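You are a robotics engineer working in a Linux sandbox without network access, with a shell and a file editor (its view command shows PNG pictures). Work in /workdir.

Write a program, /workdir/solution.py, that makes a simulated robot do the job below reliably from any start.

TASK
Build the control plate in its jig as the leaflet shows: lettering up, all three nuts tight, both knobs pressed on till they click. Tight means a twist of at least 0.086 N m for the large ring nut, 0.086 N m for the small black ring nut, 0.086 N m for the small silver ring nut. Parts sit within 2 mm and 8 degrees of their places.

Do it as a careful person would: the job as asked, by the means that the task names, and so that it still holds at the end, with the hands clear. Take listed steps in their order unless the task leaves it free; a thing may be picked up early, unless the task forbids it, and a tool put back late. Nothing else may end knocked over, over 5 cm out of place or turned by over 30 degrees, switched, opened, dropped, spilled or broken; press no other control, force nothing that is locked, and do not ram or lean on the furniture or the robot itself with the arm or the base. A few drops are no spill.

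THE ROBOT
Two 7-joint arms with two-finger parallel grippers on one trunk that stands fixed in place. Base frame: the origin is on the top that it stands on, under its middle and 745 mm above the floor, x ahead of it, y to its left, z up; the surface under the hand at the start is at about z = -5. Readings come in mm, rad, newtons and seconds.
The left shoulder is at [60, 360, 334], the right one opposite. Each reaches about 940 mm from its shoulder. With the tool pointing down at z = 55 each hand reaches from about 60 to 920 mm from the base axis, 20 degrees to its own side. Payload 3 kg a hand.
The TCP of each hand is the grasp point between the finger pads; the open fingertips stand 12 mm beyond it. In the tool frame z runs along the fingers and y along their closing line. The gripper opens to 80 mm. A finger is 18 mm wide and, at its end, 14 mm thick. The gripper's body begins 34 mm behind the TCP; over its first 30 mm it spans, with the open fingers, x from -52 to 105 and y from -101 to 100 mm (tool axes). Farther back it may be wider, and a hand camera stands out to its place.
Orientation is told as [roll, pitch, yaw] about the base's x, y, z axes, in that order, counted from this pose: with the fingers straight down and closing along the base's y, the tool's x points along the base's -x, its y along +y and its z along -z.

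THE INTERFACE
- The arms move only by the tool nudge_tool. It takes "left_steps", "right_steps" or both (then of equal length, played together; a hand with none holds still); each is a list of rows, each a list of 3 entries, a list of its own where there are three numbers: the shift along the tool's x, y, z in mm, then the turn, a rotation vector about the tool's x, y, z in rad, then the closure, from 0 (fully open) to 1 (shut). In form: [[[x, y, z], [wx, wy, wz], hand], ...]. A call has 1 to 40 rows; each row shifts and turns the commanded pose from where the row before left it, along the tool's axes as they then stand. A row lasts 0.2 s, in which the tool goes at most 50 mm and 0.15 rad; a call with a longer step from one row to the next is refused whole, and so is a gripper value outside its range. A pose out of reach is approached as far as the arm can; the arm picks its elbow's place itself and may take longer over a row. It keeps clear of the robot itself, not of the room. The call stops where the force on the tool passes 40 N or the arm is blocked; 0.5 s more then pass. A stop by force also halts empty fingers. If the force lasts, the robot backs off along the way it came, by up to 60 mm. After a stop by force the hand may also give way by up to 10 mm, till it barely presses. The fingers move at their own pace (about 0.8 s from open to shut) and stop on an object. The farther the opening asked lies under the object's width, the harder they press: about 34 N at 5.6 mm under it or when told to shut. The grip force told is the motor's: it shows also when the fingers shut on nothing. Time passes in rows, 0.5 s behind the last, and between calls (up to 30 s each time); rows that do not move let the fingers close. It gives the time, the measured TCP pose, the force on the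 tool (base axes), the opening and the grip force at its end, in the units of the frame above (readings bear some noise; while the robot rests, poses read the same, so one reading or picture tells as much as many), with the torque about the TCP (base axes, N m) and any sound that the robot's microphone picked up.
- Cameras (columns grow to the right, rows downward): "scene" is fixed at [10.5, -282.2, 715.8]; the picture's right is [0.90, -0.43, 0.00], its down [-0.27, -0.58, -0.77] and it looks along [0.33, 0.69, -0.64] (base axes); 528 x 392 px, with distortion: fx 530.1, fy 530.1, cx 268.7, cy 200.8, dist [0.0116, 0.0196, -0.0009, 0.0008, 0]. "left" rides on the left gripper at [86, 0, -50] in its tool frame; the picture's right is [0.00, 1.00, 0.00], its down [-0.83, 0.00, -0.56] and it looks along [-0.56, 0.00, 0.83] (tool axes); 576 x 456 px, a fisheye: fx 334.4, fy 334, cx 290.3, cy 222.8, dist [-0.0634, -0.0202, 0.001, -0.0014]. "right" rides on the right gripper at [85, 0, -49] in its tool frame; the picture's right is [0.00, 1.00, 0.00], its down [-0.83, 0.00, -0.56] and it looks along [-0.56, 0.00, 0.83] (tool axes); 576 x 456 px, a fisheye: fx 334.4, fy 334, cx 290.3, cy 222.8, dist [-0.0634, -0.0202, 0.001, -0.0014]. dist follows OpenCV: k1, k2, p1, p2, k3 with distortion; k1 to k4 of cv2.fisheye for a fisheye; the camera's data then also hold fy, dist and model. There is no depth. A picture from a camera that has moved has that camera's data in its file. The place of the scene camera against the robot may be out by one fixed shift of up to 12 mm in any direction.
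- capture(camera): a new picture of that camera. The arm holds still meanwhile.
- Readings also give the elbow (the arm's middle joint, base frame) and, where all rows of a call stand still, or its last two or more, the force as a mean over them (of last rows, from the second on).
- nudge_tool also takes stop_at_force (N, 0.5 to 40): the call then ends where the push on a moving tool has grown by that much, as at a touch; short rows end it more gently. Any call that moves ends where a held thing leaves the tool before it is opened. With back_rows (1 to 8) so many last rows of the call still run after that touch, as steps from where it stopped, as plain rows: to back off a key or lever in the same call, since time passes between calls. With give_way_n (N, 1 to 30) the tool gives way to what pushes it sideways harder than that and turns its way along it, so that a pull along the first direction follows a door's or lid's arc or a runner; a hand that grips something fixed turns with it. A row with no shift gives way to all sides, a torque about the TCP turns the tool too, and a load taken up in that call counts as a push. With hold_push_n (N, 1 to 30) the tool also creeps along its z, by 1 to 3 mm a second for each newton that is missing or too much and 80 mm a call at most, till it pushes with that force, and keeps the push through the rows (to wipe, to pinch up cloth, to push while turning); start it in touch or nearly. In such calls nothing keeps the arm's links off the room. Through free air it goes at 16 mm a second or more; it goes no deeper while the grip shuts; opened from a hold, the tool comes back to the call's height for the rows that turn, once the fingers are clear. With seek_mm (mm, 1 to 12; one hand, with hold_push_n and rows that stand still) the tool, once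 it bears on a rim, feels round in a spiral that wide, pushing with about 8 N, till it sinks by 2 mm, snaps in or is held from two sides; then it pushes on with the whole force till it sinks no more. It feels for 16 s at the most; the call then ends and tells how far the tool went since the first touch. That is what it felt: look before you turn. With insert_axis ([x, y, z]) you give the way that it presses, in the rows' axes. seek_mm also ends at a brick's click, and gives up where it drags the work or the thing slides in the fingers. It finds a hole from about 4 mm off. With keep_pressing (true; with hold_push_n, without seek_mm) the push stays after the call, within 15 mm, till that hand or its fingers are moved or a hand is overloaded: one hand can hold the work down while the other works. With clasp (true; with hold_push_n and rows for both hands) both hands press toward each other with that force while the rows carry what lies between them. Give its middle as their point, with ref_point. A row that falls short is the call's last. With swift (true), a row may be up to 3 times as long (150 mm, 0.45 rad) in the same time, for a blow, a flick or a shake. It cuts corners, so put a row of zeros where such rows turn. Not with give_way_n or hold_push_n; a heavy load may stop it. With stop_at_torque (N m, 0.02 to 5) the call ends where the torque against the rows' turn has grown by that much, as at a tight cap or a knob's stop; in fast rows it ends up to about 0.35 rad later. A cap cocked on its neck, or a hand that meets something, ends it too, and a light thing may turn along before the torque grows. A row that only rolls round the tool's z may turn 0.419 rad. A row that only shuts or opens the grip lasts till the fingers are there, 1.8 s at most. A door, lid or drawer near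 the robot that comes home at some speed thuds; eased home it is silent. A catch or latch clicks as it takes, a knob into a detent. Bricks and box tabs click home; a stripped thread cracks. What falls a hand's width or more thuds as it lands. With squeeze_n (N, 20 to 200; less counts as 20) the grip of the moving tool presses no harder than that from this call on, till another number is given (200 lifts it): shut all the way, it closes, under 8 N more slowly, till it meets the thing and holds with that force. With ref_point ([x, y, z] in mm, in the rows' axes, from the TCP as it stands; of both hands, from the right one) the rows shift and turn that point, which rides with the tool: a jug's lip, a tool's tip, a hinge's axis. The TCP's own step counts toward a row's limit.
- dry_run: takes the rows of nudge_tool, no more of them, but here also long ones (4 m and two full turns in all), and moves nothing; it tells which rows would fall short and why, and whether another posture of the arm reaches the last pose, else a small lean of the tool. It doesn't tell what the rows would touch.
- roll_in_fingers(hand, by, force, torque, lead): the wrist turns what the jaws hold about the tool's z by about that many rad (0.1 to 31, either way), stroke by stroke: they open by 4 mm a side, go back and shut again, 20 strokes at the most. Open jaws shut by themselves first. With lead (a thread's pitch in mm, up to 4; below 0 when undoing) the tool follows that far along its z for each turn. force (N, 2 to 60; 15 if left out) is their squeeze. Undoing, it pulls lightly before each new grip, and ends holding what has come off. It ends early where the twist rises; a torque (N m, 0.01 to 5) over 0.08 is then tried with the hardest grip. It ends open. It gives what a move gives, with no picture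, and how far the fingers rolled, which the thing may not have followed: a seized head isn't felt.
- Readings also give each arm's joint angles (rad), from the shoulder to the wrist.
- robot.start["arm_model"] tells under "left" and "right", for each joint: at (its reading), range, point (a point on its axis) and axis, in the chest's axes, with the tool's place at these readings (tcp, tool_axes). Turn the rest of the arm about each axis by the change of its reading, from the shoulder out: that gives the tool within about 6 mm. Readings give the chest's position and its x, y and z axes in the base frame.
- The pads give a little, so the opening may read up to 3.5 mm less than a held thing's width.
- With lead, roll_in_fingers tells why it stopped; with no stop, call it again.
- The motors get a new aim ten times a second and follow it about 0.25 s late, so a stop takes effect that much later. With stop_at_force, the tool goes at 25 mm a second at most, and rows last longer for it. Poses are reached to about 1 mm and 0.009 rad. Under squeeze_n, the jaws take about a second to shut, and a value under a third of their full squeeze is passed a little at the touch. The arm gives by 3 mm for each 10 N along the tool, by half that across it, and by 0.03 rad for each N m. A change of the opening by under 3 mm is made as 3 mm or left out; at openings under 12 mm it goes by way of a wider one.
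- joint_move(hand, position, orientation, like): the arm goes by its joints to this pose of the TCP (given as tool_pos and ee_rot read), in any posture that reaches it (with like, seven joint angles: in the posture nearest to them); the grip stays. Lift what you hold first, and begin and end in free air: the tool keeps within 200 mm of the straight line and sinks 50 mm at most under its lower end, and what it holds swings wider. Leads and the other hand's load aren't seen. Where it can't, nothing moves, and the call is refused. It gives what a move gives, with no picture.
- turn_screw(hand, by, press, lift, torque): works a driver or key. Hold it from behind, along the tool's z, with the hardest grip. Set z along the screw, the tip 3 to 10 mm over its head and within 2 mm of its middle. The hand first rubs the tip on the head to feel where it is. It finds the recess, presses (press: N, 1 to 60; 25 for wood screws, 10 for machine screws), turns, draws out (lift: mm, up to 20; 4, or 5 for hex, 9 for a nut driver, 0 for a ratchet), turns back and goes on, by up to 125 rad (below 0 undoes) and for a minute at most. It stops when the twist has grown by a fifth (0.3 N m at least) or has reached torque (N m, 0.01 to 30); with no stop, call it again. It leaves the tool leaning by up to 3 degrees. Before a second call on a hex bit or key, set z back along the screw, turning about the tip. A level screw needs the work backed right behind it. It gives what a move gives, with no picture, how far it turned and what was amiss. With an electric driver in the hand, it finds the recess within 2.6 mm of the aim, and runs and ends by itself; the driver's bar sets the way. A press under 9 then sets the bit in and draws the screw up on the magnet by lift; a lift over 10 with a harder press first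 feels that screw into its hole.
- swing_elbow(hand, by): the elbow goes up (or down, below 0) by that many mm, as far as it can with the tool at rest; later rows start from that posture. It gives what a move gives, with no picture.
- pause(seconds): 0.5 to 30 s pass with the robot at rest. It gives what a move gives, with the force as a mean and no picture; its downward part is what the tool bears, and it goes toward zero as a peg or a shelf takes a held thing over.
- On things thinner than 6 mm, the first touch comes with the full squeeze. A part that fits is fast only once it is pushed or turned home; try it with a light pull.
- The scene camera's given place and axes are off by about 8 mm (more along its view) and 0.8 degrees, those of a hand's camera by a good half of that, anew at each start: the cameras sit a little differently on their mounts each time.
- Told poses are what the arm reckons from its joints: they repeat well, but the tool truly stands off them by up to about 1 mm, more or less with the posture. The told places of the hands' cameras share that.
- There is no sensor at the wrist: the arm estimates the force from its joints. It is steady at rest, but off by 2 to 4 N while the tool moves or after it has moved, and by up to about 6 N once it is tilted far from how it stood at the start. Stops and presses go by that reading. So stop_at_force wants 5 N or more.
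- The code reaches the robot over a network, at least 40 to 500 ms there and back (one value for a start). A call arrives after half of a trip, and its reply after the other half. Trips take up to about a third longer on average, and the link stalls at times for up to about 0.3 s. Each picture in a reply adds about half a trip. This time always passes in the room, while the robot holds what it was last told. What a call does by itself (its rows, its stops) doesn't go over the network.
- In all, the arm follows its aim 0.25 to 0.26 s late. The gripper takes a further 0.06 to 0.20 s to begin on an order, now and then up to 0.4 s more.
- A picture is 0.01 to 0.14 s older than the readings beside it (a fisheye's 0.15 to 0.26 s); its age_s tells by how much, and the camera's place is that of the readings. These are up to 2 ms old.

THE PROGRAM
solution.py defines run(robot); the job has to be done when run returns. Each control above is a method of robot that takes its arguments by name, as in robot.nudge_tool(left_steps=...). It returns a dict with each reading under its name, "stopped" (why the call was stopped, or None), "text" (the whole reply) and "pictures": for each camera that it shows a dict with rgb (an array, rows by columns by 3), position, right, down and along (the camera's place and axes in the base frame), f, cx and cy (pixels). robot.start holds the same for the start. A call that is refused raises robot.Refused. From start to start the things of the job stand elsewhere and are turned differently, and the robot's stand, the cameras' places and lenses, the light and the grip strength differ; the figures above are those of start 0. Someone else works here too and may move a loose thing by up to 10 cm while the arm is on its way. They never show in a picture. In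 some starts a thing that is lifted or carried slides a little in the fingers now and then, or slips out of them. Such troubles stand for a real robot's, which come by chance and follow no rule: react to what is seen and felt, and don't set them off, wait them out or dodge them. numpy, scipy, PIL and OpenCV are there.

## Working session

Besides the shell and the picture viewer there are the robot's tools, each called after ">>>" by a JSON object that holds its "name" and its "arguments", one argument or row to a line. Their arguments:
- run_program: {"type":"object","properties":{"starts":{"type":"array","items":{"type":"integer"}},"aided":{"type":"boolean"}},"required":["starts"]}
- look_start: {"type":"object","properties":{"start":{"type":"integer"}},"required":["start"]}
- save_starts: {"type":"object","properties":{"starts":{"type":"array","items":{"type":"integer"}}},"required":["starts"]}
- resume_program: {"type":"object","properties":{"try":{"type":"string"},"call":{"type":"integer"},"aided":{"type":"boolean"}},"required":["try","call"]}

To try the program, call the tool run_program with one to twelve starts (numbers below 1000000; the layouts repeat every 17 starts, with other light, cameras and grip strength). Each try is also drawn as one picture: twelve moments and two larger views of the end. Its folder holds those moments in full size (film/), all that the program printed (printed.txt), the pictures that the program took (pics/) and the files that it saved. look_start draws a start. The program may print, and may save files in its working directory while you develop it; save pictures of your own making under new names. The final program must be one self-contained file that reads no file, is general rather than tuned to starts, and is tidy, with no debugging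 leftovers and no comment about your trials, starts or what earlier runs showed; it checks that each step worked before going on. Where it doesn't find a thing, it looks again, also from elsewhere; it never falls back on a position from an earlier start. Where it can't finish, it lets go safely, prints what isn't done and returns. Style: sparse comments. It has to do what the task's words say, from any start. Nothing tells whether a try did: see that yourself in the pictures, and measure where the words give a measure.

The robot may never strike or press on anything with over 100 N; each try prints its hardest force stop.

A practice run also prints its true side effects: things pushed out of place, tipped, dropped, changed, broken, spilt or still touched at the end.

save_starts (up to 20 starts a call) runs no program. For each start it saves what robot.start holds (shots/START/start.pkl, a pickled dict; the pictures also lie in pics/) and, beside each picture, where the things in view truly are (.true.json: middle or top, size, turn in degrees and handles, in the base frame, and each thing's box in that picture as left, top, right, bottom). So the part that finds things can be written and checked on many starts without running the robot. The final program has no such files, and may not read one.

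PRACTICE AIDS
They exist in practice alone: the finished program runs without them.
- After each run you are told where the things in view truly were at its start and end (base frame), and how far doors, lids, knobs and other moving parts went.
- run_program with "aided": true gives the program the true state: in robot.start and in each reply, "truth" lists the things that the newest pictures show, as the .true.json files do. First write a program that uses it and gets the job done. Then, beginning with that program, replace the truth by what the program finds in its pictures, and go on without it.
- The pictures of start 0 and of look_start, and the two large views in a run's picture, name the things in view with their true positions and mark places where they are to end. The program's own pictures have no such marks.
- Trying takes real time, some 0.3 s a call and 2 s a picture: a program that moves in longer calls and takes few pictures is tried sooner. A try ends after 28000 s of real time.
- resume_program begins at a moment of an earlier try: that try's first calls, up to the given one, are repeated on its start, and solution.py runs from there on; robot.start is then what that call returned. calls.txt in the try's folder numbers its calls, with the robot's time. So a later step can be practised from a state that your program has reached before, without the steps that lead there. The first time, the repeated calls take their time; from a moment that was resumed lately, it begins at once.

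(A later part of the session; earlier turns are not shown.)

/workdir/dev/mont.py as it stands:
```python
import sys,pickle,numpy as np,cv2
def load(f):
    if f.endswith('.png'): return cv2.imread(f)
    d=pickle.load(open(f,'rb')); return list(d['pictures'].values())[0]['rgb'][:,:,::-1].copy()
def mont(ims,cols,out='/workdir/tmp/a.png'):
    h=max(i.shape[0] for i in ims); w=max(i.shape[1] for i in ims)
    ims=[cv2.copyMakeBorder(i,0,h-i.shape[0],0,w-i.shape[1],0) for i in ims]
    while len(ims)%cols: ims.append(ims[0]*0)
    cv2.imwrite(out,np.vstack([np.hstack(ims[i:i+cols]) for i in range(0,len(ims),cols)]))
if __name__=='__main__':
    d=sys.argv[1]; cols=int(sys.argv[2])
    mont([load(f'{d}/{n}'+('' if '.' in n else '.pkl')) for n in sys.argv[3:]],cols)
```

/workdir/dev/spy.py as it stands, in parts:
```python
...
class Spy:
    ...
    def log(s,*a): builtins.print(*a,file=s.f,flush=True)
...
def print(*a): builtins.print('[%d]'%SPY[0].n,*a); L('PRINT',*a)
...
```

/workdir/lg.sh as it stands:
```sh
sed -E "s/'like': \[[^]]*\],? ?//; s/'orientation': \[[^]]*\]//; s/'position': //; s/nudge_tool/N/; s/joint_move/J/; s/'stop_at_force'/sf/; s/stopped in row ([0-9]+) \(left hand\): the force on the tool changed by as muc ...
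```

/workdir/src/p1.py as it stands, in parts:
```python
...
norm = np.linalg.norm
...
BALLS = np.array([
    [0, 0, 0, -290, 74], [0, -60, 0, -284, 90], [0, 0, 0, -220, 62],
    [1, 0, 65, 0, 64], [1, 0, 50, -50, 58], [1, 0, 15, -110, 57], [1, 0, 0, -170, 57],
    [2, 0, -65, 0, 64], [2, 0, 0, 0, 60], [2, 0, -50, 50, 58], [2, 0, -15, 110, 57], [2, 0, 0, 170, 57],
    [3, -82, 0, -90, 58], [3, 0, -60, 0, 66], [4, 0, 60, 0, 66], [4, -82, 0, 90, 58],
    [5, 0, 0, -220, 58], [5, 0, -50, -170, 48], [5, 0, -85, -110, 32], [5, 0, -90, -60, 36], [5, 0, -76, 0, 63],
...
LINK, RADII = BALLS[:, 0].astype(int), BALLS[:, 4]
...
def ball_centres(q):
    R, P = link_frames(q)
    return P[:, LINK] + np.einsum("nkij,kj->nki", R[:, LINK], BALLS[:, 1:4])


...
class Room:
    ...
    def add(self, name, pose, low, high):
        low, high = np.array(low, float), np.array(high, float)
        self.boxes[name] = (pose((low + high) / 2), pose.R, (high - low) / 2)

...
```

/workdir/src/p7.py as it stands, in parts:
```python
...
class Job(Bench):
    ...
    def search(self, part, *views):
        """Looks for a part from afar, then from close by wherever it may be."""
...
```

>>> {"name": "run_program", "arguments": {
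  "starts": [17,18,21,22,24,25,26,30],
  "aided": true
}}

```text
start 17: the program ran to its end; ended at 1615 s after 681 calls; force stops 1, the hardest at 40 N; side effects: none; picture: runs/027_start17/film.png
truly, at the start (base frame, mm): toggle switch middle [275.0, 622.0, 34.0], turned -94.0 degrees; blue volume pot middle [218.0, 367.0, 30.0], turned -11.0 degrees; green tone pot middle [311.0, 605.0, 30.0], turned 22.0 degrees; brass control plate middle [372.0, 570.0, 16.0], turned -94.0 degrees; large ring nut middle [254.0, 238.0, 17.0], turned -94.0 degrees; small black ring nut middle [251.0, 186.0, 17.0], turned -94.0 degrees; black dome knob middle [337.0, 202.0, 23.0], turned -94.0 degrees; small silver ring nut middle [247.0, 134.0, 17.0], turned -94.0 degrees; cream dome knob middle [333.0, 146.0, 23.0], turned -94.0 degrees; control plate leaflet middle [582.0, 290.0, 126.0], turned -85.0 degrees; black bobbin middle [319.0, 13.0, 13.0], turned -94.0 degrees; double-coil pickup leaflet middle [522.0, -231.0, 126.0], turned -94.0 degrees; bar magnet middle [330.0, -88.0, 16.0], turned -94.0 degrees; alloy jig middle [308.0, 375.0, 17.0], turned -94.0 degrees; control plate work board middle [308.0, 375.0, 7.0], turned -94.0 degrees; cream bobbin middle [249.0, 18.0, 13.0], turned -94.0 degrees
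truly, at the end (base frame, mm): toggle switch middle [312.0, 426.0, 44.0], turned -97.0 degrees; green tone pot middle [301.0, 323.0, 40.0], turned -97.0 degrees; brass control plate middle [309.0, 375.0, 43.0], turned -94.0 degrees; large ring nut middle [312.0, 426.0, 48.0], turned -106.0 degrees; small black ring nut middle [308.0, 374.0, 48.0], turned -117.0 degrees; black dome knob middle [308.0, 374.0, 61.0], turned -67.0 degrees; small silver ring nut middle [305.0, 322.0, 48.0], turned -105.0 degrees; cream dome knob middle [305.0, 322.0, 61.0], turned -97.0 degrees; control plate leaflet middle [582.0, 290.0, 126.0], turned -85.0 degrees; alloy jig middle [308.0, 374.0, 17.0], turned -94.0 degrees; control plate work board middle [308.0, 375.0, 7.0], turned -94.0 degrees; double-coil pickup leaflet middle [522.0, -231.0, 126.0], turned -94.0 degrees
[138] Trying again: the arm finds no way to [305. 322. 115.].
[485] Trying again: a straight move was stopped.
[538] Trying again: the fingers met something beside the black knob.
[675] real 1912 s

start 18: the program ran to its end; ended at 642 s after 346 calls; force stops 0; side effects: none; picture: runs/027_start18/film.png
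truly, at the start (base frame, mm): toggle switch middle [206.0, 583.0, 39.0], turned -87.0 degrees; blue volume pot middle [136.0, 514.0, 21.0], turned -28.0 degrees; green tone pot middle [351.0, 293.0, 35.0], turned 13.0 degrees; brass control plate middle [309.0, 542.0, 21.0], turned -87.0 degrees; large ring nut middle [233.0, 198.0, 23.0], turned -87.0 degrees; small black ring nut middle [236.0, 147.0, 23.0], turned -87.0 degrees; black dome knob middle [320.0, 173.0, 29.0], turned -87.0 degrees; small silver ring nut middle [239.0, 95.0, 23.0], turned -87.0 degrees; cream dome knob middle [323.0, 117.0, 29.0], turned -87.0 degrees; control plate leaflet middle [557.0, 340.0, 131.0], turned -85.0 degrees; double-coil pickup leaflet middle [556.0, -234.0, 131.0], turned -87.0 degrees; black bobbin middle [325.0, -17.0, 18.0], turned -87.0 degrees; alloy jig middle [270.0, 341.0, 22.0], turned -87.0 degrees; control plate work board middle [270.0, 341.0, 13.0], turned -87.0 degrees; bar magnet middle [348.0, -116.0, 21.0], turned -87.0 degrees; cream bobbin middle [255.0, -21.0, 18.0], turned -87.0 degrees
truly, at the end (base frame, mm): toggle switch middle [268.0, 392.0, 49.0], turned -90.0 degrees; blue volume pot middle [267.0, 341.0, 45.0], turned -88.0 degrees; green tone pot middle [270.0, 288.0, 45.0], turned -88.0 degrees; brass control plate middle [270.0, 341.0, 49.0], turned -87.0 degrees; large ring nut middle [268.0, 392.0, 54.0], turned -20.0 degrees; small black ring nut middle [236.0, 147.0, 23.0], turned -87.0 degrees; black dome knob middle [320.0, 173.0, 29.0], turned -87.0 degrees; small silver ring nut middle [239.0, 95.0, 23.0], turned -87.0 degrees; cream dome knob middle [323.0, 117.0, 29.0], turned -87.0 degrees; control plate leaflet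 middle [557.0, 340.0, 131.0], turned -85.0 degrees; alloy jig middle [270.0, 341.0, 22.0], turned -87.0 degrees; control plate work board middle [270.0, 341.0, 13.0], turned -87.0 degrees; double-coil pickup leaflet middle [556.0, -234.0, 131.0], turned -87.0 degrees; pickup base plate middle [303.0, -248.0, 37.0], turned -87.0 degrees
[96] Trying again: the blue pot did not stay where it was put.
[248] Trying again: the fingers met something beside the large nut.
[255] Trying again: the fingers met something beside the large nut.
[262] Trying again: the fingers met something beside the large nut.
[269] Trying again: the fingers met something beside the large nut.
[276] Trying again: the fingers met something beside the large nut.
[283] Trying again: the fingers met something beside the large nut.
[290] Trying again: the fingers met something beside the large nut.
[297] Trying again: the fingers met something beside the large nut.
[304] Trying again: the fingers met something beside the large nut.
[311] Trying again: the fingers met something beside the large nut.
[318] Trying again: the fingers met something beside the large nut.
[325] Trying again: the fingers met something beside the large nut.
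[332] Trying again: the fingers met something beside the large nut.
[339] Trying again: the fingers met something beside the large nut.
[339] Stopped: the large nut could not be fitted. Not fitted: large nut, black nut, silver nut, black knob, cream knob.
[346] real 760 s

start 21: the program ran to its end; ended at 1184 s after 534 calls; force stops 0; side effects: none; picture: runs/027_start21/film.png
truly, at the start (base frame, mm): toggle switch middle [251.0, 680.0, 32.0], turned -91.0 degrees; blue volume pot middle [169.0, 679.0, 14.0], turned 94.0 degrees; green tone pot middle [151.0, 629.0, 14.0], turned -76.0 degrees; brass control plate middle [350.0, 632.0, 14.0], turned -91.0 degrees; large ring nut middle [249.0, 295.0, 15.0], turned -91.0 degrees; small black ring nut middle [248.0, 243.0, 15.0], turned -91.0 degrees; black dome knob middle [333.0, 263.0, 21.0], turned -91.0 degrees; small silver ring nut middle [247.0, 191.0, 15.0], turned -91.0 degrees; cream dome knob middle [332.0, 207.0, 21.0], turned -91.0 degrees; control plate leaflet middle [523.0, 388.0, 124.0], turned -94.0 degrees; alloy jig middle [296.0, 434.0, 15.0], turned -91.0 degrees; control plate work board middle [296.0, 434.0, 5.0], turned -91.0 degrees; double-coil pickup leaflet middle [539.0, -161.0, 124.0], turned -91.0 degrees; black bobbin middle [324.0, 73.0, 11.0], turned -91.0 degrees; bar magnet middle [339.0, -27.0, 14.0], turned -91.0 degrees; steel keeper bar middle [282.0, -26.0, 14.0], turned -91.0 degrees
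truly, at the end (base frame, mm): toggle switch middle [297.0, 486.0, 42.0], turned -94.0 degrees; brass control plate middle [296.0, 434.0, 41.0], turned -91.0 degrees; large ring nut middle [297.0, 486.0, 46.0], turned -113.0 degrees; black dome knob middle [296.0, 434.0, 59.0], turned -91.0 degrees; cream dome knob middle [295.0, 382.0, 59.0], turned -85.0 degrees; control plate leaflet middle [557.0, 393.0, 124.0], turned -97.0 degrees; alloy jig middle [296.0, 434.0, 15.0], turned -91.0 degrees; control plate work board middle [297.0, 434.0, 5.0], turned -91.0 degrees; double-coil pickup leaflet middle [539.0, -161.0, 124.0], turned -91.0 degrees; black bobbin middle [324.0, 73.0, 11.0], turned -91.0 degrees; cream bobbin middle [254.0, 75.0, 11.0], turned -91.0 degrees
[529] real 1474 s

start 22: the program ran to its end; ended at 727 s after 493 calls; force stops 0; side effects: none; picture: runs/027_start22/film.png
truly, at the start (base frame, mm): toggle switch middle [163.0, 619.0, 36.0], turned -83.0 degrees; blue volume pot middle [324.0, 271.0, 32.0], turned 63.0 degrees; green tone pot middle [364.0, 561.0, 5.0], turned 166.0 degrees; brass control plate middle [268.0, 585.0, 18.0], turned -83.0 degrees; large ring nut middle [214.0, 237.0, 20.0], turned -83.0 degrees; small black ring nut middle [220.0, 185.0, 20.0], turned -83.0 degrees; black dome knob middle [302.0, 217.0, 26.0], turned -83.0 degrees; small silver ring nut middle [226.0, 134.0, 20.0], turned -83.0 degrees; cream dome knob middle [309.0, 162.0, 26.0], turned -83.0 degrees; control plate leaflet middle [515.0, 411.0, 128.0], turned -89.0 degrees; double-coil pickup leaflet middle [564.0, -174.0, 128.0], turned -83.0 degrees; alloy jig middle [242.0, 381.0, 19.0], turned -83.0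 degrees; black bobbin middle [320.0, 28.0, 15.0], turned -83.0 degrees; bar magnet middle [348.0, -69.0, 18.0], turned -83.0 degrees; control plate work board middle [242.0, 381.0, 10.0], turned -83.0 degrees
truly, at the end (base frame, mm): toggle switch middle [236.0, 433.0, 46.0], turned -82.0 degrees; blue volume pot middle [239.0, 381.0, 42.0], turned -83.0 degrees; green tone pot middle [245.0, 329.0, 42.0], turned -83.0 degrees; brass control plate middle [242.0, 381.0, 46.0], turned -83.0 degrees; large ring nut middle [214.0, 237.0, 20.0], turned -83.0 degrees; small black ring nut middle [220.0, 185.0, 20.0], turned -83.0 degrees; black dome knob middle [302.0, 217.0, 26.0], turned -83.0 degrees; small silver ring nut middle [226.0, 134.0, 20.0], turned -83.0 degrees; cream dome knob middle [309.0, 162.0, 26.0], turned -83.0 degrees; control plate leaflet middle [515.0, 411.0, 128.0], turned -89.0 degrees; alloy jig middle [242.0, 381.0, 19.0], turned -83.0 degrees; control plate work board middle [242.0, 381.0, 10.0], turned -83.0 degrees; double-coil pickup leaflet middle [564.0, -174.0, 128.0], turned -83.0 degrees; mounting ring middle [287.0, -351.0, 19.0], turned -83.0 degrees
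[70] Trying again: a straight move is out of reach.
[273] Trying again: a straight move is out of reach.
[329] Trying again: a straight move was stopped.
[339] Trying again: a straight move was stopped.
[349] Trying again: a straight move was stopped.
[359] Trying again: a straight move was stopped.
[369] Trying again: a straight move was stopped.
[379] Trying again: a straight move was stopped.
[389] Trying again: a straight move was stopped.
[399] Trying again: a straight move was stopped.
[409] Trying again: a straight move was stopped.
[419] Trying again: a straight move was stopped.
[429] Trying again: a straight move was stopped.
[439] Trying again: a straight move was stopped.
[449] Trying again: a straight move was stopped.
[459] Trying again: a straight move was stopped.
[459] Stopped: the large nut could not be fitted. Not fitted: large nut, black nut, silver nut, black knob, cream knob.
[467] real 866 s

start 24: the program ran to its end; ended at 273 s after 157 calls; force stops 0; side effects: none; picture: runs/027_start24/film.png
truly, at the start (base frame, mm): toggle switch middle [194.0, 629.0, 33.0], turned -87.0 degrees; blue volume pot middle [125.0, 508.0, 15.0], turned 76.0 degrees; green tone pot middle [143.0, 238.0, 15.0], turned 73.0 degrees; brass control plate middle [295.0, 587.0, 15.0], turned -87.0 degrees; large ring nut middle [216.0, 245.0, 17.0], turned -87.0 degrees; small black ring nut middle [218.0, 193.0, 17.0], turned -87.0 degrees; black dome knob middle [302.0, 218.0, 23.0], turned -87.0 degrees; small silver ring nut middle [220.0, 141.0, 17.0], turned -87.0 degrees; cream dome knob middle [304.0, 162.0, 23.0], turned -87.0 degrees; alloy jig middle [254.0, 386.0, 16.0], turned -87.0 degrees; control plate work board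 middle [254.0, 386.0, 7.0], turned -87.0 degrees; control plate leaflet middle [498.0, 322.0, 125.0], turned -80.0 degrees; double-coil pickup leaflet middle [534.0, -192.0, 125.0], turned -87.0 degrees; bar magnet middle [327.0, -71.0, 15.0], turned -87.0 degrees; black bobbin middle [305.0, 28.0, 12.0], turned -87.0 degrees; steel keeper bar middle [270.0, -73.0, 15.0], turned -87.0 degrees
truly, at the end (base frame, mm): toggle switch middle [252.0, 438.0, 43.0], turned 92.0 degrees; blue volume pot middle [125.0, 508.0, 15.0], turned 76.0 degrees; green tone pot middle [143.0, 238.0, 15.0], turned 73.0 degrees; brass control plate middle [295.0, 587.0, 15.0], turned -87.0 degrees; large ring nut middle [216.0, 245.0, 17.0], turned -87.0 degrees; small black ring nut middle [218.0, 193.0, 17.0], turned -87.0 degrees; black dome knob middle [302.0, 218.0, 23.0], turned -87.0 degrees; small silver ring nut middle [220.0, 141.0, 17.0], turned -87.0 degrees; cream dome knob middle [304.0, 162.0, 23.0], turned -87.0 degrees; alloy jig middle [254.0, 386.0, 16.0], turned -87.0 degrees; control plate work board middle [254.0, 386.0, 7.0], turned -87.0 degrees; double-coil pickup leaflet middle [534.0, -192.0, 125.0], turned -87.0 degrees; control plate leaflet middle [498.0, 322.0, 125.0], turned -80.0 degrees
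[90] Trying again: a straight move is out of reach.
[151] Trying again: a straight move was stopped.
[156] Trying again: the arm finds no way to [142. 554.  98.].
[156] Stopped: the hand cannot get at the blue pot. Not fitted: blue pot, green pot, plate, large nut, black nut, silver nut, black knob, cream knob.
[157] real 430 s

start 25: the program ran to its end; ended at 1588 s after 726 calls; force stops 0; side effects: none; picture: runs/027_start25/film.png
truly, at the start (base frame, mm): toggle switch middle [210.0, 607.0, 35.0], turned -87.0 degrees; green tone pot middle [344.0, 382.0, 31.0], turned -2.0 degrees; brass control plate middle [312.0, 567.0, 17.0], turned -87.0 degrees; large ring nut middle [236.0, 223.0, 19.0], turned -87.0 degrees; small black ring nut middle [239.0, 171.0, 19.0], turned -87.0 degrees; black dome knob middle [322.0, 198.0, 25.0], turned -87.0 degrees; cream dome knob middle [325.0, 142.0, 25.0], turned -87.0 degrees; control plate leaflet middle [538.0, 374.0, 128.0], turned -97.0 degrees; alloy jig middle [273.0, 365.0, 19.0], turned -87.0 degrees; control plate work board middle [273.0, 365.0, 9.0], turned -87.0 degrees; double-coil pickup leaflet middle [559.0, -210.0, 128.0], turned -87.0 degrees; black bobbin middle [328.0, 8.0, 15.0], turned -87.0 degrees; bar magnet middle [350.0, -91.0, 18.0], turned -87.0 degrees; cream bobbin middle [258.0, 4.0, 15.0], turned -87.0 degrees; steel keeper bar middle [294.0, -94.0, 18.0], turned -87.0 degrees
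truly, at the end (base frame, mm): toggle switch middle [270.0, 416.0, 45.0], turned -90.0 degrees; brass control plate middle [273.0, 365.0, 45.0], turned -86.0 degrees; large ring nut middle [270.0, 416.0, 49.0], turned -83.0 degrees; small black ring nut middle [285.0, 126.0, 12.0], turned -47.0 degrees; black dome knob middle [322.0, 198.0, 25.0], turned -87.0 degrees; small silver ring nut middle [242.0, 119.0, 19.0], turned -87.0 degrees; cream dome knob middle [326.0, 142.0, 25.0], turned -87.0 degrees; control plate leaflet middle [538.0, 374.0, 128.0], turned -97.0 degrees; alloy jig middle [273.0, 365.0, 19.0], turned -87.0 degrees; control plate work board middle [273.0, 365.0, 9.0], turned -87.0 degrees; double-coil pickup leaflet middle [559.0, -210.0, 128.0], turned -87.0 degrees
[38] Trying again: the blue pot is out of reach that way.
[214] Trying again: the arm finds no way to [274. 355. 100.].
[715] Stopped: the black nut could not be fitted. Not fitted: black nut, silver nut, black knob, cream knob.
[721] real 2777 s

start 26: the program ran to its end; ended at 1273 s after 540 calls; force stops 0; side effects: none; picture: runs/027_start26/film.png
truly, at the start (base frame, mm): toggle switch middle [245.0, 511.0, 37.0], turned -91.0 degrees; blue volume pot middle [195.0, 398.0, 33.0], turned -172.0 degrees; green tone pot middle [373.0, 146.0, 33.0], turned 175.0 degrees; brass control plate middle [344.0, 462.0, 19.0], turned -91.0 degrees; large ring nut middle [242.0, 125.0, 21.0], turned -91.0 degrees; small black ring nut middle [241.0, 73.0, 21.0], turned -91.0 degrees; black dome knob middle [327.0, 94.0, 27.0], turned -91.0 degrees; small silver ring nut middle [240.0, 22.0, 21.0], turned -91.0 degrees; cream dome knob middle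 [326.0, 38.0, 27.0], turned -91.0 degrees; control plate leaflet middle [547.0, 164.0, 130.0], turned -105.0 degrees; alloy jig middle [290.0, 265.0, 21.0], turned -91.0 degrees; control plate work board middle [290.0, 265.0, 11.0], turned -91.0 degrees; black bobbin middle [318.0, -96.0, 17.0], turned -91.0 degrees
truly, at the end (base frame, mm): toggle switch middle [293.0, 317.0, 47.0], turned -94.0 degrees; blue volume pot middle [288.0, 266.0, 43.0], turned -94.0 degrees; green tone pot middle [287.0, 214.0, 43.0], turned -94.0 degrees; brass control plate middle [292.0, 265.0, 47.0], turned -91.0 degrees; large ring nut middle [293.0, 317.0, 51.0], turned -101.0 degrees; small black ring nut middle [291.0, 266.0, 51.0], turned -100.0 degrees; black dome knob middle [291.0, 266.0, 64.0], turned -91.0 degrees; small silver ring nut middle [290.0, 214.0, 51.0], turned -102.0 degrees; cream dome knob middle [290.0, 214.0, 64.0], turned -92.0 degrees; control plate leaflet middle [547.0, 164.0, 130.0], turned -105.0 degrees; alloy jig middle [291.0, 266.0, 21.0], turned -91.0 degrees; double-coil pickup leaflet middle [532.0, -331.0, 130.0], turned -91.0 degrees; control plate work board middle [291.0, 265.0, 11.0], turned -91.0 degrees; pickup base plate middle [278.0, -325.0, 36.0], turned -91.0 degrees
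[538] real 1535 s

start 30: the program ran to its end; ended at 297 s after 150 calls; force stops 0; side effects: none; picture: runs/027_start30/film.png
truly, at the start (base frame, mm): toggle switch middle [243.0, 502.0, 33.0], turned -87.0 degrees; blue volume pot middle [246.0, 207.0, 29.0], turned 78.0 degrees; green tone pot middle [171.0, 280.0, 15.0], turned -177.0 degrees; brass control plate middle [345.0, 461.0, 15.0], turned -87.0 degrees; large ring nut middle [266.0, 118.0, 17.0], turned -87.0 degrees; small black ring nut middle [269.0, 66.0, 17.0], turned -87.0 degrees; black dome knob middle [353.0, 92.0, 23.0], turned -87.0 degrees; small silver ring nut middle [271.0, 14.0, 17.0], turned -87.0 degrees; cream dome knob middle [355.0, 36.0, 23.0], turned -87.0 degrees; control plate leaflet middle [548.0, 262.0, 126.0], turned -90.0 degrees; alloy jig middle [304.0, 260.0, 17.0], turned -87.0 degrees; control plate work board middle [304.0, 260.0, 7.0], turned -87.0 degrees; black bobbin middle [357.0, -98.0, 13.0], turned -87.0 degrees; bar magnet middle [379.0, -197.0, 16.0], turned -87.0 degrees; cream bobbin middle [287.0, -101.0, 13.0], turned -87.0 degrees; double-coil pickup leaflet middle [586.0, -317.0, 126.0], turned -87.0 degrees
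truly, at the end (base frame, mm): toggle switch middle [310.0, 330.0, 35.0], turned -86.0 degrees; blue volume pot middle [384.0, 175.0, 16.0], turned 131.0 degrees; green tone pot middle [171.0, 280.0, 15.0], turned -177.0 degrees; brass control plate middle [349.0, 463.0, 15.0], turned -86.0 degrees; large ring nut middle [279.0, 118.0, 17.0], turned -86.0 degrees; small black ring nut middle [283.0, 66.0, 17.0], turned -86.0 degrees; black dome knob middle [367.0, 94.0, 23.0], turned -86.0 degrees; small silver ring nut middle [287.0, 14.0, 17.0], turned -86.0 degrees; cream dome knob middle [371.0, 38.0, 23.0], turned -86.0 degrees; alloy jig middle [315.0, 261.0, 17.0], turned -86.0 degrees; control plate work board middle [315.0, 261.0, 7.0], turned -86.0 degrees; control plate leaflet middle [548.0, 262.0, 126.0], turned -90.0 degrees; double-coil pickup leaflet middle [586.0, -317.0, 126.0], turned -87.0 degrees; black bobbin middle [357.0, -98.0, 13.0], turned -87.0 degrees; cream bobbin middle [287.0, -101.0, 13.0], turned -87.0 degrees; pickup base plate middle [333.0, -330.0, 32.0], turned -87.0 degrees
[105] Trying again: the blue pot has slipped.
[147] Trying again: the arm finds no way to [282. 175. 135.].
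[148] Stopped: the blue pot is nowhere to be seen. Not fitted: blue pot, green pot, plate, large nut, black nut, silver nut, black knob, cream knob.
[149] real 503 s
```

```bash
cd /workdir; cat > lr.sh <<'E'
# lr.sh RUN FROM TO [WIDTH]
sh /workdir/lg.sh $1 | sed -E "s/'squeeze_n'/sq/; s/'l': //; s/ TRUE/ T/; s/->t [0-9.]+ //; s/,\[-?0\.0[0-9]*,-?0\.0[0-9]*,-?0\.0[0-9]*\],/,/; s/; the commanded pose is now the measured one//; s/\(1 is at the shoulder\)//; s/left hand //" | awk -v a=$2 -v b=$3 '/^[0-9]/{n=$1} n>=a&&n<=b' | cut -c1-${4:-300}
E
sh lr.sh 027_start18 88 103; echo; sh lr.sh 027_start18 200 255 400
```

```text
90 N {sf: 15,(1,[-1.8,-0.2,1.0],1.0)} p [271.6,339.1,77.2] [0.002,0.702,-0.735] F [0.5,-1.2,0.7] T 0.03 w 6.5 34.2 q [0.35,0.04,-0.06,2.87,-0.36,0.92,-0.13]
92 N {sf: 6,(15,[-11.0,0.0,12.9],1.0)} p [271.3,339.4,63.5] [0.0,0.702,-0.735] F [-0.1,-0.3,1.2] T 0.03 w 6.5 34.0 q [0.35,0.1,-0.07,2.86,-0.38,0.87,-0.11] TOUCH 14
   ## put blue pot [-0.4,-0.6,0.3,-0.1,-0.0,0.0]
93 N {sq: 200,(2,[0,0,0],[0,0,0],0.74)} p [271.2,339.4,63.5] [0.0,0.702,-0.735] F [-0.1,-0.4,0.9] T 0.03 w 20.5 0.1 q [0.35,0.1,-0.07,2.86,-0.38,0.87,-0.11]
95 N {sf: 15,(6,[-0.0,0.0,-22.7],0.74)} p [282.5,329.5,81.4] [0.0,0.702,-0.735] F [0.7,-0.1,-1.7] T -0.25 w 20.5 0.1 q [0.36,0.05,-0.05,2.83,-0.34,0.94,-0.13]
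   ## jig [-0.1,-0.4,-0.6,0.0,0.0,0.0] 0.94
   ## over_seat blue pot score 0.79 proud 2.4
   ## NOTSEEN blue pot c96 0.0 [270.1 340.6  24.6] yaw -86.8 tilt 0.9 T [267.0,340.0,45.0] y-87.0 t0 [23.0,67.0]
   ## PRINT Trying again: the blue pot did not stay where it was put.
99 N {sf: 15,(7,[17.2,0.0,-20.3],0.74)} p [282.0,329.8,107.7] [0.0,0.702,-0.737] F [1.2,-1.6,-1.4] T -0.36 w 20.5 0.2 q [0.36,-0.05,-0.04,2.84,-0.31,1.03,-0.16]
100 N {sq: 200,(2,[0,0,0],[0,0,0],0.0)} p [282.1,329.7,107.8] [0.0,0.702,-0.737] F [1.2,-1.5,-1.6] T -0.34 w 80.0 0.0 q [0.36,-0.05,-0.04,2.84,-0.31,1.03,-0.16]
101 J {[312.189,340.53,197.573],} p [312.1,340.7,197.6] [-0.002,0.351,0.0] F [0.4,-0.4,-0.6] T -0.01 w 80.0 0.1 q [0.08,-0.5,-0.02,2.9,0.02,1.09,0.05]
103 N {sq: 200,(2,[0,0,0],[0,0,0],0.25)} p [312.2,340.6,197.7] [-0.002,0.351,-0.002] F [0.2,-0.2,-0.6] T -0.02 w 60.0 0.0 q [0.08,-0.5,-0.02,2.9,0.02,1.09,0.05]

202 N {sf: 15,(1,[0.2,-0.3,2.9],1.0)} p [267.7,393.0,92.7] [0.0,-0.002,-2.042] F [1.9,0.5,2.2] T 0.16 w 17.5 22.9 q [0.98,0.19,-1.34,2.82,-2.53,-0.33,0.16]
204 N {sf: 6,(29,[0.0,-0.1,34.3],1.0)} p [267.5,393.1,67.0] [0.0,-0.004,-2.042] F [1.0,1.1,2.5] T 0.03 w 17.5 22.8 q [0.59,0.22,-1.02,2.86,-2.28,-0.25,-0.17] TOUCH 23
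   ## put large nut [-0.1,-0.1,5.7,-0.0,-0.1,-0.1]
205 N {'hold_push_n': 4,'ref_point': [-0.312,-0.02,0.0],(11,[0,0,0],[0.0,0.0,2.2],1.0)} p [267.4,393.0,66.7] [0.002,0.005,2.036] F [0.5,-0.1,1.3] T -0.13 w 17.5 22.7 q [0.06,0.18,-0.32,2.77,-2.86,-0.22,-1.64]
206 N {sq: 200,(2,[0,0,0],[0,0,0],0.61)} p [267.6,393.1,65.8] [0.002,0.005,2.045] F [1.2,0.4,1.1] T -0.09 w 31.5 0.0 q [0.06,0.18,-0.32,2.77,-2.85,-0.22,-1.64]
208 N {sf: 15,(5,[0.0,-0.0,-20.0],0.61)} p [268.0,392.4,86.2] [0.002,0.005,2.047] F [-0.1,0.6,-0.6] T -0.13 w 31.5 0.1 q [0.36,0.12,-0.62,2.78,-2.88,-0.28,-1.6]
   ## jig [-0.8,0.1,-0.1,0.0,0.0,-0.3] 0.95
   ## over_seat large nut score 0.74 proud 5.1
   ## seen large nut c209 0.74 [267.9 393.   54.3] yaw -87.1 tilt 0.2 T [267.0,393.0,57.0] y117.0 t0 [54.0,60.0]
211 N {sf: 15,(1,[-0.1,-0.2,-3.0],0.61)} p [268.0,392.3,89.1] [0.002,0.005,2.045] F [0.0,0.4,-0.5] T -0.06 w 31.5 0.1 q [0.44,0.11,-0.7,2.78,-2.88,-0.29,-1.6]
212 N {sq: 200,(2,[0,0,0],[0,0,0],0.61)} p [268.0,392.5,89.0] [0.002,0.004,2.045] F [0.0,0.4,-0.5] T -0.05 w 31.5 0.1 q [0.44,0.11,-0.7,2.78,-2.88,-0.29,-1.6]
214 N {sf: 15,(17,[-0.1,-0.3,-0.2],[0.006,-0.001,-2.145],0.61)} p [268.5,392.6,89.8] [-0.002,0.0,-2.092] F [0.0,-1.2,0.7] T -0.19 w 31.5 0.1 q [1.0,0.23,-1.39,2.84,-2.42,-0.34,-0.02]
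   ## jig [-0.8,0.0,-0.1,-0.0,0.0,-0.0] 0.95
   ## over_seat large nut score 0.78 proud 5.3
   ## seen large nut c215 0.78 [267.8 393.   54.6] yaw -86.8 tilt 0.1 T [267.0,393.0,57.0] y117.0 t0 [54.0,60.0]
217 N {sf: 15,(1,[-0.1,-0.3,1.9],0.61)} p [267.2,393.2,87.8] [-0.003,0.002,-2.096] F [0.7,0.6,2.5] T 0.02 w 31.5 0.1 q [0.97,0.22,-1.36,2.85,-2.41,-0.33,-0.05]
218 N {sf: 7,(17,[0.0,0.3,20.1],0.61)} p [267.6,392.9,67.1] [-0.003,0.0,-2.098] F [2.0,0.8,2.5] T 0.01 w 31.5 0.1 q [0.66,0.23,-1.1,2.88,-2.22,-0.26,-0.29]
219 N {sq: 25,(2,[0,0,0],[0,0,0],1.0)} p [267.5,392.9,67.0] [-0.003,0.0,-2.098] F [2.0,0.7,2.8] T 0.01 w 18.0 23.3 q [0.66,0.23,-1.1,2.88,-2.22,-0.26,-0.29]
220 N {'hold_push_n': 4,'ref_point': [0,0,0],(11,[0,0,0],[0.0,0.0,2.2],1.0)} p [267.5,392.9,66.7] [-0.004,0.004,1.979] F [-0.4,0.9,5.6] T 0.01 w 18.0 22.5 q [0.12,0.18,-0.39,2.78,-2.81,-0.22,-1.76]
221 roll_in_fingers {'by': 16.0,'force': 15,'torque': 0.12,'lead': 0.75} p [267.6,392.7,64.5] [-0.009,0.007,0.752] F [1.0,0.3,-0.3] T -0.04 w 29.0 0.1 q [-0.01,0.18,-0.26,2.76,-2.87,-0.21,-2.92] fingers rolled: 12.741 strokes: 8
223 N {sf: 15,(5,[0.1,-0.2,-20.0],0.64)} p [267.2,392.5,85.5] [-0.009,0.007,0.752] F [1.4,1.2,-0.7] T -0.12 w 29.0 0.1 q [0.29,0.12,-0.56,2.78,-2.88,-0.28,-2.91]
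226 N {sf: 15,(6,[0.1,-0.2,-20.1],0.64)} p [266.8,392.8,104.9] [-0.009,0.007,0.752] F [0.9,0.7,-0.3] T -0.09 w 29.0 0.0 q [0.96,0.08,-1.22,2.78,-2.88,-0.34,-2.9]
227 J {[343.35,426.109,120.648],} p [343.6,426.5,120.7] [-0.153,0.104,2.225] F [0.2,1.0,0.9] T 0.05 w 29.0 0.1 q [0.93,0.1,-1.37,2.69,-2.57,-0.3,-1.87]
228 J {[267.769,392.959,104.68],} p [268.1,392.9,104.2] [0.004,0.004,-2.091] F [2.3,0.7,-0.3] T -0.04 w 29.0 0.0 q [1.26,0.3,-1.67,2.87,-2.34,-0.42,-0.12]
230 N {sf: 15,(4,[-0.1,-0.1,14.9],0.64)} p [267.8,393.0,90.1] [-0.002,-0.005,-2.094] F [0.5,1.3,1.2] T -0.07 w 29.0 0.0 q [1.05,0.28,-1.48,2.87,-2.28,-0.37,-0.2]
   ## jig [-0.4,-0.7,-0.5,-0.0,-0.0,-0.2] 0.96
   ## over_seat large nut score 0.84 proud 3.4
   ## seen large nut c231 0.84 [267.1 392.6  52.2] yaw -87.0 tilt 0.1 T [268.0,393.0,55.0] y-15.0 t0 [52.0,58.0]
233 N {sf: 15,(2,[-0.7,-0.4,4.6],0.64)} p [267.0,392.3,85.2] [0.002,0.004,-2.095] F [0.9,1.0,1.9] T -0.07 w 29.0 0.1 q [1.02,0.26,-1.44,2.88,-2.26,-0.34,-0.23]
234 N {sf: 7,(17,[0.1,-0.0,20.0],0.64)} p [266.9,392.9,64.5] [-0.002,-0.005,-2.094] F [1.0,0.2,1.3] T 0.11 w 29.0 0.1 q [0.62,0.24,-1.07,2.89,-2.18,-0.25,-0.34]
235 roll_in_fingers {'by': 16.0,'force': 15,'torque': 0.12,'lead': 0.75} p [267.7,392.2,63.7] [0.005,0.01,0.852] F [1.6,-0.5,-0.2] T 0.05 w 28.5 0.1 q [0.04,0.19,-0.29,2.76,-2.88,-0.22,-2.79] fingers rolled: 12.741 strokes: 8
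237 N {sf: 15,(5,[0.2,0.1,-20.0],0.64)} p [267.8,392.5,83.8] [0.005,0.01,0.852] F [1.1,0.8,-0.6] T -0.11 w 28.5 0.1 q [0.32,0.13,-0.58,2.77,-2.88,-0.29,-2.79]
240 N {sf: 15,(6,[0.2,0.1,-21.2],0.64)} p [268.0,393.2,104.7] [0.005,0.01,0.852] F [1.0,0.0,-0.8] T -0.2 w 28.5 0.1 q [0.92,0.1,-1.18,2.77,-2.88,-0.36,-2.79]
241 J {[344.051,425.087,120.497],} p [343.8,425.4,120.4] [-0.143,0.113,2.292] F [0.7,0.0,1.6] T -0.11 w 28.5 0.0 q [0.89,0.1,-1.32,2.68,-2.59,-0.3,-1.78]
242 J {[267.135,392.574,104.68],} p [267.3,392.1,104.9] [0.003,0.0,-2.098] F [2.8,1.4,1.6] T -0.09 w 28.5 0.0 q [1.26,0.3,-1.68,2.87,-2.34,-0.42,-0.13]
244 N {sf: 15,(5,[0.1,-0.2,17.5],0.64)} p [266.9,392.1,87.3] [0.003,0.0,-2.091] F [0.4,0.8,2.1] T 0.16 w 28.5 0.1 q [1.04,0.27,-1.47,2.88,-2.26,-0.35,-0.22]
   ## jig [-0.7,-0.2,-0.5,-0.0,0.0,-0.1] 0.96
   ## over_seat large nut score 0.85 proud 2.1
   ## seen large nut c245 0.85 [267.6 392.9  51.1] yaw -86.9 tilt 0.3 T [268.0,392.0,54.0] y-20.0 t0 [51.0,57.0]
247 N {sf: 15,(1,[0.7,0.2,3.2],0.64)} p [267.6,392.7,84.5] [0.003,0.0,-2.089] F [0.7,-0.5,1.4] T 0.05 w 28.5 0.0 q [1.0,0.27,-1.43,2.88,-2.24,-0.34,-0.24]
248 N {sf: 7,(17,[0.1,-0.1,20.2],0.64)} p [267.8,393.1,70.4] [-0.002,0.002,-2.096] F [0.6,1.6,1.5] T 0.03 w 28.5 0.0 q [0.74,0.24,-1.18,2.88,-2.21,-0.28,-0.3] stops so far: 1 stopped in row 13 (left hand): the arm was blocked (arm near the robot's body)
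   ## PRINT Trying again: the fingers met something beside the large nut.
250 N {sf: 15,(4,[-0.2,-0.1,-15.7],0.64)} p [267.8,392.8,86.1] [-0.002,0.002,-2.096] F [1.2,0.4,-0.9] T -0.25 w 28.5 0.0 q [0.98,0.24,-1.38,2.86,-2.35,-0.33,-0.12] stops so far: 1
251 N {sq: 200,(2,[0,0,0],[0,0,0],0.61)} p [267.8,392.9,86.0] [-0.002,0.002,-2.096] F [1.2,0.4,-0.8] T -0.24 w 31.5 0.1 q [0.97,0.24,-1.38,2.86,-2.35,-0.33,-0.12] stops so far: 1
   ## jig [-0.4,-0.3,-0.6,-0.0,0.0,-0.1] 0.93
   ## over_seat large nut score 0.85 proud 2.2
   ## seen large nut c252 0.85 [267.6 392.6  50.9] yaw -86.9 tilt 0.3 T [268.0,392.0,54.0] y-20.0 t0 [51.0,57.0]
254 N {sf: 15,(1,[-0.3,0.0,2.1],0.61)} p [267.3,392.2,84.2] [-0.002,0.002,-2.096] F [1.1,0.4,0.9] T -0.07 w 31.5 0.1 q [0.95,0.24,-1.36,2.86,-2.34,-0.32,-0.14] stops so far: 1
255 N {sf: 7,(17,[0.2,0.0,20.1],0.61)} p [266.8,392.2,71.7] [-0.002,0.002,-2.096] F [1.1,0.9,1.3] T 0.04 w 31.5 0.3 q [0.77,0.24,-1.2,2.88,-2.23,-0.28,-0.27] stops so far: 2 stopped in row 12 (left hand): the arm was blocked (arm near the robot's body)
   ## PRINT Trying again: the fingers met something beside the large nut.
```

```bash
cd /workdir && sh lr.sh 027_start22 60 72; echo; sh lr.sh 027_start22 262 275; echo;  sh lr.sh 027_start22 318 332
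```

```text
60 N {sq: 200,(2,[0,0,0],[0,0,0],0.7)} p [239.7,430.0,57.9] [0.002,0.976,-0.616] F [1.7,-2.0,-2.4] T 0.2 w 24.1 0.1 q [-1.88,-0.53,2.14,2.83,0.04,0.92,-0.54]
62 N {sf: 15,(7,[0.0,-0.0,-25.7],0.7)} p [257.2,418.4,72.3] [0.002,0.974,-0.616] F [3.8,0.8,-3.8] T 0.54 w 24.1 0.1 q [-1.83,-0.49,2.09,2.79,0.01,1.0,-0.52]
   ## jig [-0.2,0.2,0.1,-0.0,-0.0,0.1] 0.98
   ## over_seat toggle switch score 0.68 proud 2.1
   ## seen toggle switch c63 0.68 [236.  432.7  21.5] yaw -83.0 tilt 0.3 T [236.0,433.0,46.0] y-82.0 t0 [20.0,72.0]
   ## BUILT toggle switch T [236.0,433.0,46.0] y-82.0 t0 [20.0,72.0]
   ## PLAN blue pot cost 4.6 w 17.6 [-0.  1. 28.] (321 273 38 y-27 l-10) (243 381 47 y-173 l-10) True [ 0.  0. 10.] tilt 0
66 N {sf: 15,(11,[35.6,0.1,-24.2],0.7)} p [257.2,418.4,115.2] [0.0,0.972,-0.615] F [1.8,-2.3,-3.2] T 0.1 w 24.1 0.1 q [-1.55,-0.35,1.75,2.82,-0.13,1.14,-0.45]
67 N {sq: 200,(2,[0,0,0],[0,0,0],0.62)} p [257.3,418.5,115.2] [0.002,0.974,-0.615] F [1.8,-2.3,-3.1] T 0.09 w 30.4 0.0 q [-1.55,-0.35,1.75,2.82,-0.13,1.14,-0.45]
68 J {[399.381,-60.053,291.761],} p [398.9,-60.4,292.2] [1.183,0.204,-1.447] F [4.1,0.2,1.1] T 0.45 w 30.4 0.1 q [-0.82,-0.12,1.98,2.33,-1.36,1.08,0.51]
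69 J {[314.919,275.558,102.692],} p [314.9,275.9,102.8] [-0.002,-0.171,-0.459] F [2.9,-0.5,-1.0] T 0.12 w 30.4 0.2 q [-1.53,-0.15,1.53,2.84,-2.14,-0.27,1.73]
70 dry {(3,[4.9,-0.1,28.7],0.62)} would fall short: row 3 (row 3: the arm can't take that pose from this posture; short by 9.0 mm and 0.0 rad; another posture of the arm reaches the last pose)
   ## PRINT Trying again: a straight move is out of reach.
   ## PLAN blue pot cost 6.2 w 17.6 [ 0.  0. 28.] (321 272 38 y-27 l0) (242 381 47 y-173 l0) True [ 0.  0. 10.] tilt 0
71 J {[421.647,262.417,181.293],} p [421.2,262.8,181.1] [-0.455,-0.223,0.159] F [0.3,-1.2,0.5] T 0.04 w 30.4 0.1 q [0.21,0.07,-0.39,2.62,-2.0,-0.54,2.05]
72 J {[321.471,272.283,101.335],} p [321.5,272.2,101.5] [-0.002,-0.002,-0.466] F [1.2,0.5,-1.5] T 0.07 w 30.4 0.0 q [1.4,0.42,-1.3,2.67,-2.25,-0.53,1.98]

263 N {sf: 15,(11,[-37.9,-14.2,13.6],1.0)} p [301.9,442.4,103.7] [-0.002,-0.351,1.695] F [3.8,-0.1,-1.6] T 0.29 w 35.7 22.3 q [0.28,0.2,-0.1,2.72,2.35,-0.45,-0.52]
265 N {sf: 15,(11,[-40.8,1.3,14.9],1.0)} p [294.9,485.2,103.4] [0.0,-0.351,1.693] F [1.0,-2.1,-2.5] T 0.16 w 35.7 22.8 q [0.21,0.18,-0.17,2.75,2.25,-0.41,-0.56]
267 N {sf: 15,(11,[-38.6,14.1,14.0],1.0)} p [276.2,524.4,103.6] [-0.002,-0.351,1.693] F [3.4,-2.3,-1.7] T 0.26 w 35.7 22.7 q [0.16,0.15,-0.26,2.81,2.11,-0.36,-0.54]
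269 N {sf: 15,(16,[20.9,0.1,57.3],1.0)} p [276.8,524.6,42.7] [-0.002,-0.351,1.693] F [2.0,-0.8,-1.3] T 0.2 w 35.7 22.5 q [0.76,0.54,-0.73,2.8,2.06,0.0,-0.28]
270 N {sf: 7,(38,[15.5,0.0,42.3],1.0)} p [276.1,524.3,24.4] [0.0,-0.356,1.693] F [3.1,-2.0,-0.3] T 0.36 w 35.7 22.5 q [0.79,0.65,-0.72,2.77,2.14,0.09,-0.29] TOUCH 19
271 N {sq: 200,(2,[0,0,0],[0,0,0],0.39)} p [276.1,524.5,24.4] [0.005,-0.349,1.691] F [2.9,-1.6,-1.0] T 0.34 w 48.6 0.0 q [0.78,0.64,-0.72,2.78,2.12,0.08,-0.28]
273 N {sf: 15,(8,[0.0,0.0,-30.0],0.39)} p [277.4,514.3,52.9] [0.005,-0.349,1.691] F [1.1,-1.8,-3.9] T 0.18 w 48.6 0.0 q [0.7,0.44,-0.65,2.83,2.0,-0.09,-0.22]
   ## PRINT Trying again: a straight move is out of reach.

318 N {sf: 15,(6,[-0.0,0.0,-20.1],0.39)} p [249.6,313.6,71.2] [-0.002,0.349,-1.451] F [1.9,-1.1,-1.6] T 0.18 w 48.6 0.1 q [1.68,0.7,-1.31,2.78,-2.3,-0.5,1.26]
   ## jig [-0.8,-0.6,-0.4,-0.0,-0.0,-0.0] 0.95
   ## over_seat plate score 0.83 proud 0.8
   ## seen plate c319 0.83 [241.4 381.4  44.4] yaw -83.3 tilt 0.3 T [242.0,381.0,46.0] y-83.0 t0 [45.0,47.0]
   ## BUILT plate T [242.0,381.0,46.0] y-83.0 t0 [45.0,47.0]
   ## PLAN large nut cost 24.2 w 18.3 [ 0.  0. 13.] (214 236 29 y172 l0) (236 432 59 y-98 l-0) True [-52.   0.  37.] tilt 0
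322 N {sf: 15,(9,[11.1,-0.1,-30.4],0.39)} p [250.0,313.6,104.0] [-0.002,0.347,-1.45] F [2.6,-1.1,-1.7] T 0.27 w 48.6 0.1 q [1.82,0.66,-1.46,2.77,-2.46,-0.57,1.4]
323 N {sq: 200,(2,[0,0,0],[0,0,0],0.61)} p [250.1,313.6,103.8] [-0.001,0.349,-1.45] F [2.4,-1.0,-1.6] T 0.27 w 31.5 0.0 q [1.82,0.66,-1.45,2.77,-2.46,-0.57,1.4]
324 J {[276.651,216.356,103.125],} p [276.4,216.5,103.4] [-0.002,0.173,-2.426] F [0.4,0.1,-1.0] T -0.05 w 31.5 0.1 q [1.99,0.45,-1.46,2.71,-2.4,-0.43,0.57]
325 J {[226.081,226.974,101.297],} p [226.0,226.7,101.2] [0.002,0.0,2.999] F [2.5,0.2,-2.0] T 0.11 w 31.5 0.1 q [2.0,0.24,-1.55,2.83,-2.45,-0.38,-0.35]
327 N {sf: 15,(4,[-12.9,-7.7,-0.0],0.61)} p [214.7,236.4,100.9] [0.002,0.0,3.0] F [0.9,-0.2,-2.3] T 0.11 w 31.5 0.1 q [2.12,0.21,-1.67,2.88,-2.49,-0.36,-0.32]
329 N {sf: 15,(13,[-0.1,0.0,51.8],0.61)} p [214.4,236.0,74.5] [0.002,0.0,3.0] F [1.8,-0.8,-0.5] T 0.12 w 31.5 0.0 q [1.61,0.19,-1.21,2.89,-2.35,-0.25,-0.51] stops so far: 1 stopped in row 9 (left hand): the arm was blocked (arm near the robot's body)
   ## PRINT Trying again: a straight move was stopped.
   ## PLAN large nut cost 24.2 w 18.3 [ 0.  0. 13.] (214 236 29 y172 l0) (236 432 59 y-98 l-0) True [-52.   0.  37.] tilt 0
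332 N {sf: 15,(7,[0.0,0.1,-26.9],0.61)} p [214.1,235.9,100.7] [0.002,0.0,3.002] F [1.2,-0.4,-0.2] T 0.13 w 31.5 0.1 q [2.1,0.17,-1.62,2.86,-2.6,-0.34,-0.18] stops so far: 1
```

```bash
cd /workdir && cat > dev/blk.py <<'E'
exec(open('/workdir/dev/off.py').read())
near,far=np.flatnonzero(LINK<=2),np.flatnonzero(LINK>=5)
def pairs(q):
    c=ball_centres(q); kept = RADII[near, None] + RADII[far] + np.where(LINK[far] == 7, 42, 18)
    return norm(c[:, near, None] - c[:, None, far], axis=-1) - kept
ok=[];bad=[]
for f in sorted(glob.glob('runs/0*/log.txt')):
    seen=set()
    for l in open(f):
        m=re.search(r" q (\[[^]]*\])",l)
        if not m: continue
        q=np.array(eval(m.group(1)))
        if "robot's body" in l:
            key=tuple((q*2).round())
            if key in seen: continue
            seen.add(key); D=pairs(q[None])[0]; i,j=np.unravel_index(D.argmin(),D.shape)
            print(f[5:16],l.split()[:2],'BLOCK' if 'blocked' in l else 'short',q,'%.1f'%D.min(),BALLS[near[i]].astype(int),BALLS[far[j]].astype(int),'hand %.0f'%D[:,LINK[far]==7].min())
        else: ok.append(q)
ok=np.array(ok); D=pairs(ok).min(1)
for j in range(len(far)): print(BALLS[far[j]].astype(int),np.sort(D[:,j])[[0,1,2,5,10,20,50,100]].round())
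E
python3 dev/blk.py
```

```text
014_start11 ['42', 'joint_move'] BLOCK [ 0.06  0.14 -0.44  2.85 -1.77 -0.11  1.32] 30.3 [ 1  0 65  0 64] [  5   0 -90 -60  36] hand 69
023_start5/ ['110', 'joint_move'] BLOCK [ 0.52  0.02 -0.97  2.88 -1.86 -0.19 -0.41] -8.4 [ 1  0 65  0 64] [  5   0 -90 -60  36] hand 77
023_start5/ ['328', 'nudge_tool'] short [ 0.89  0.24 -0.26  2.74  2.7  -0.46 -0.39] 5.7 [   0    0    0 -220   62] [  7   0  72 -60  31] hand 6
023_start5/ ['345', 'nudge_tool'] short [ 0.64  0.4   0.1   2.73  2.4  -0.42  0.04] 6.1 [   0    0    0 -220   62] [  7   0  72 -60  31] hand 6
026_start17 ['44', 'nudge_tool'] short [ 1.86  0.78 -1.4   3.03  1.6   0.6   0.14] 18.3 [ 1  0 65  0 64] [ 6  0  0  0 54] hand 49
027_start18 ['248', 'nudge_tool'] BLOCK [ 0.74  0.24 -1.18  2.88 -2.21 -0.28 -0.3 ] 1.8 [ 1  0 65  0 64] [  5   0 -90 -60  36] hand 28
027_start18 ['255', 'nudge_tool'] BLOCK [ 0.77  0.24 -1.2   2.88 -2.23 -0.28 -0.27] 3.0 [ 1  0 65  0 64] [  5   0 -90 -60  36] hand 26
027_start18 ['339', 'nudge_tool'] BLOCK [ 0.66  0.23 -1.11  2.89 -2.19 -0.25 -0.32] -1.7 [ 1  0 65  0 64] [  5   0 -90 -60  36] hand 25
027_start22 ['329', 'nudge_tool'] BLOCK [ 1.61  0.19 -1.21  2.89 -2.35 -0.25 -0.51] 9.0 [ 1  0 65  0 64] [  5   0 -90 -60  36] hand 33
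027_start22 ['339', 'nudge_tool'] BLOCK [ 1.66  0.19 -1.25  2.9  -2.35 -0.26 -0.5 ] 6.0 [ 1  0 65  0 64] [  5   0 -90 -60  36] hand 28
027_start22 ['389', 'nudge_tool'] BLOCK [ 1.66  0.19 -1.26  2.89 -2.37 -0.26 -0.49] 10.6 [ 1  0 65  0 64] [  5   0 -90 -60  36] hand 29
027_start24 ['151', 'nudge_tool'] BLOCK [-2.24  0.14  1.41  2.98  2.33 -0.2   0.74] -14.4 [  2   0 -65   0  64] [  6 -88   0 -42  52] hand 17
[   5    0    0 -220   58] [40. 40. 40. 41. 42. 44. 50. 53.]
[   5    0  -50 -170   48] [15. 22. 23. 27. 32. 37. 42. 46.]
[   5    0  -85 -110   32] [-1. -1. -0.  5.  6. 12. 20. 25.]
[  5   0 -90 -60  36] [-9. -8. -8. -2. -1.  4. 15. 19.]
[  5   0 -76   0  63] [-4. -3. -2.  3.  6.  9. 19. 24.]
[ 6  0  0  0 54] [17. 17. 17. 17. 17. 20. 26. 38.]
[  6 -88   0 -42  52] [-15. -10.  -4.  -2.  -1.  -0.   9.  18.]
[  6 -88   0  15  48] [ 5.  6.  7.  8.  9.  9. 20. 28.]
[   7    0    0 -130   47] [ 4.  7.  8.  8.  9. 10. 20. 28.]
[   7    0   58 -125   32] [-26. -13.  -7.   7.  11.  17.  25.  32.]
[  7 -34   0 -56  22] [-7. -0.  0.  1.  9. 14. 32. 46.]
[  7  91   0 -60  21] [-5. -3. -2. -1. 12. 16. 26. 35.]
[  7  55   0 -75  15] [26. 30. 30. 34. 42. 46. 57. 68.]
[  7   0 -72 -60  31] [-3. -3. -2. -0.  2.  6. 22. 28.]
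[  7   0 -72 -90  31] [-1.  1.  2.  2.  3. 10. 20. 23.]
[  7   0 -36 -60  31] [ 6. 16. 21. 24. 27. 32. 40. 47.]
[  7   0 -36 -90  31] [ 8. 22. 24. 28. 29. 29. 35. 43.]
[  7   0   0 -60  31] [18. 18. 18. 21. 23. 34. 51. 59.]
[  7   0   0 -90  31] [20. 22. 24. 33. 35. 42. 46. 57.]
[  7   0  36 -60  31] [ 7. 14. 14. 15. 22. 26. 38. 46.]
[  7   0  36 -90  31] [ 9. 11. 21. 26. 27. 32. 43. 51.]
[  7   0  72 -60  31] [-4. -3. -2.  1.  2.  5. 10. 25.]
[  7   0  72 -90  31] [-12. -11.  -2.   0.   6.   8.  15.  28.]
```

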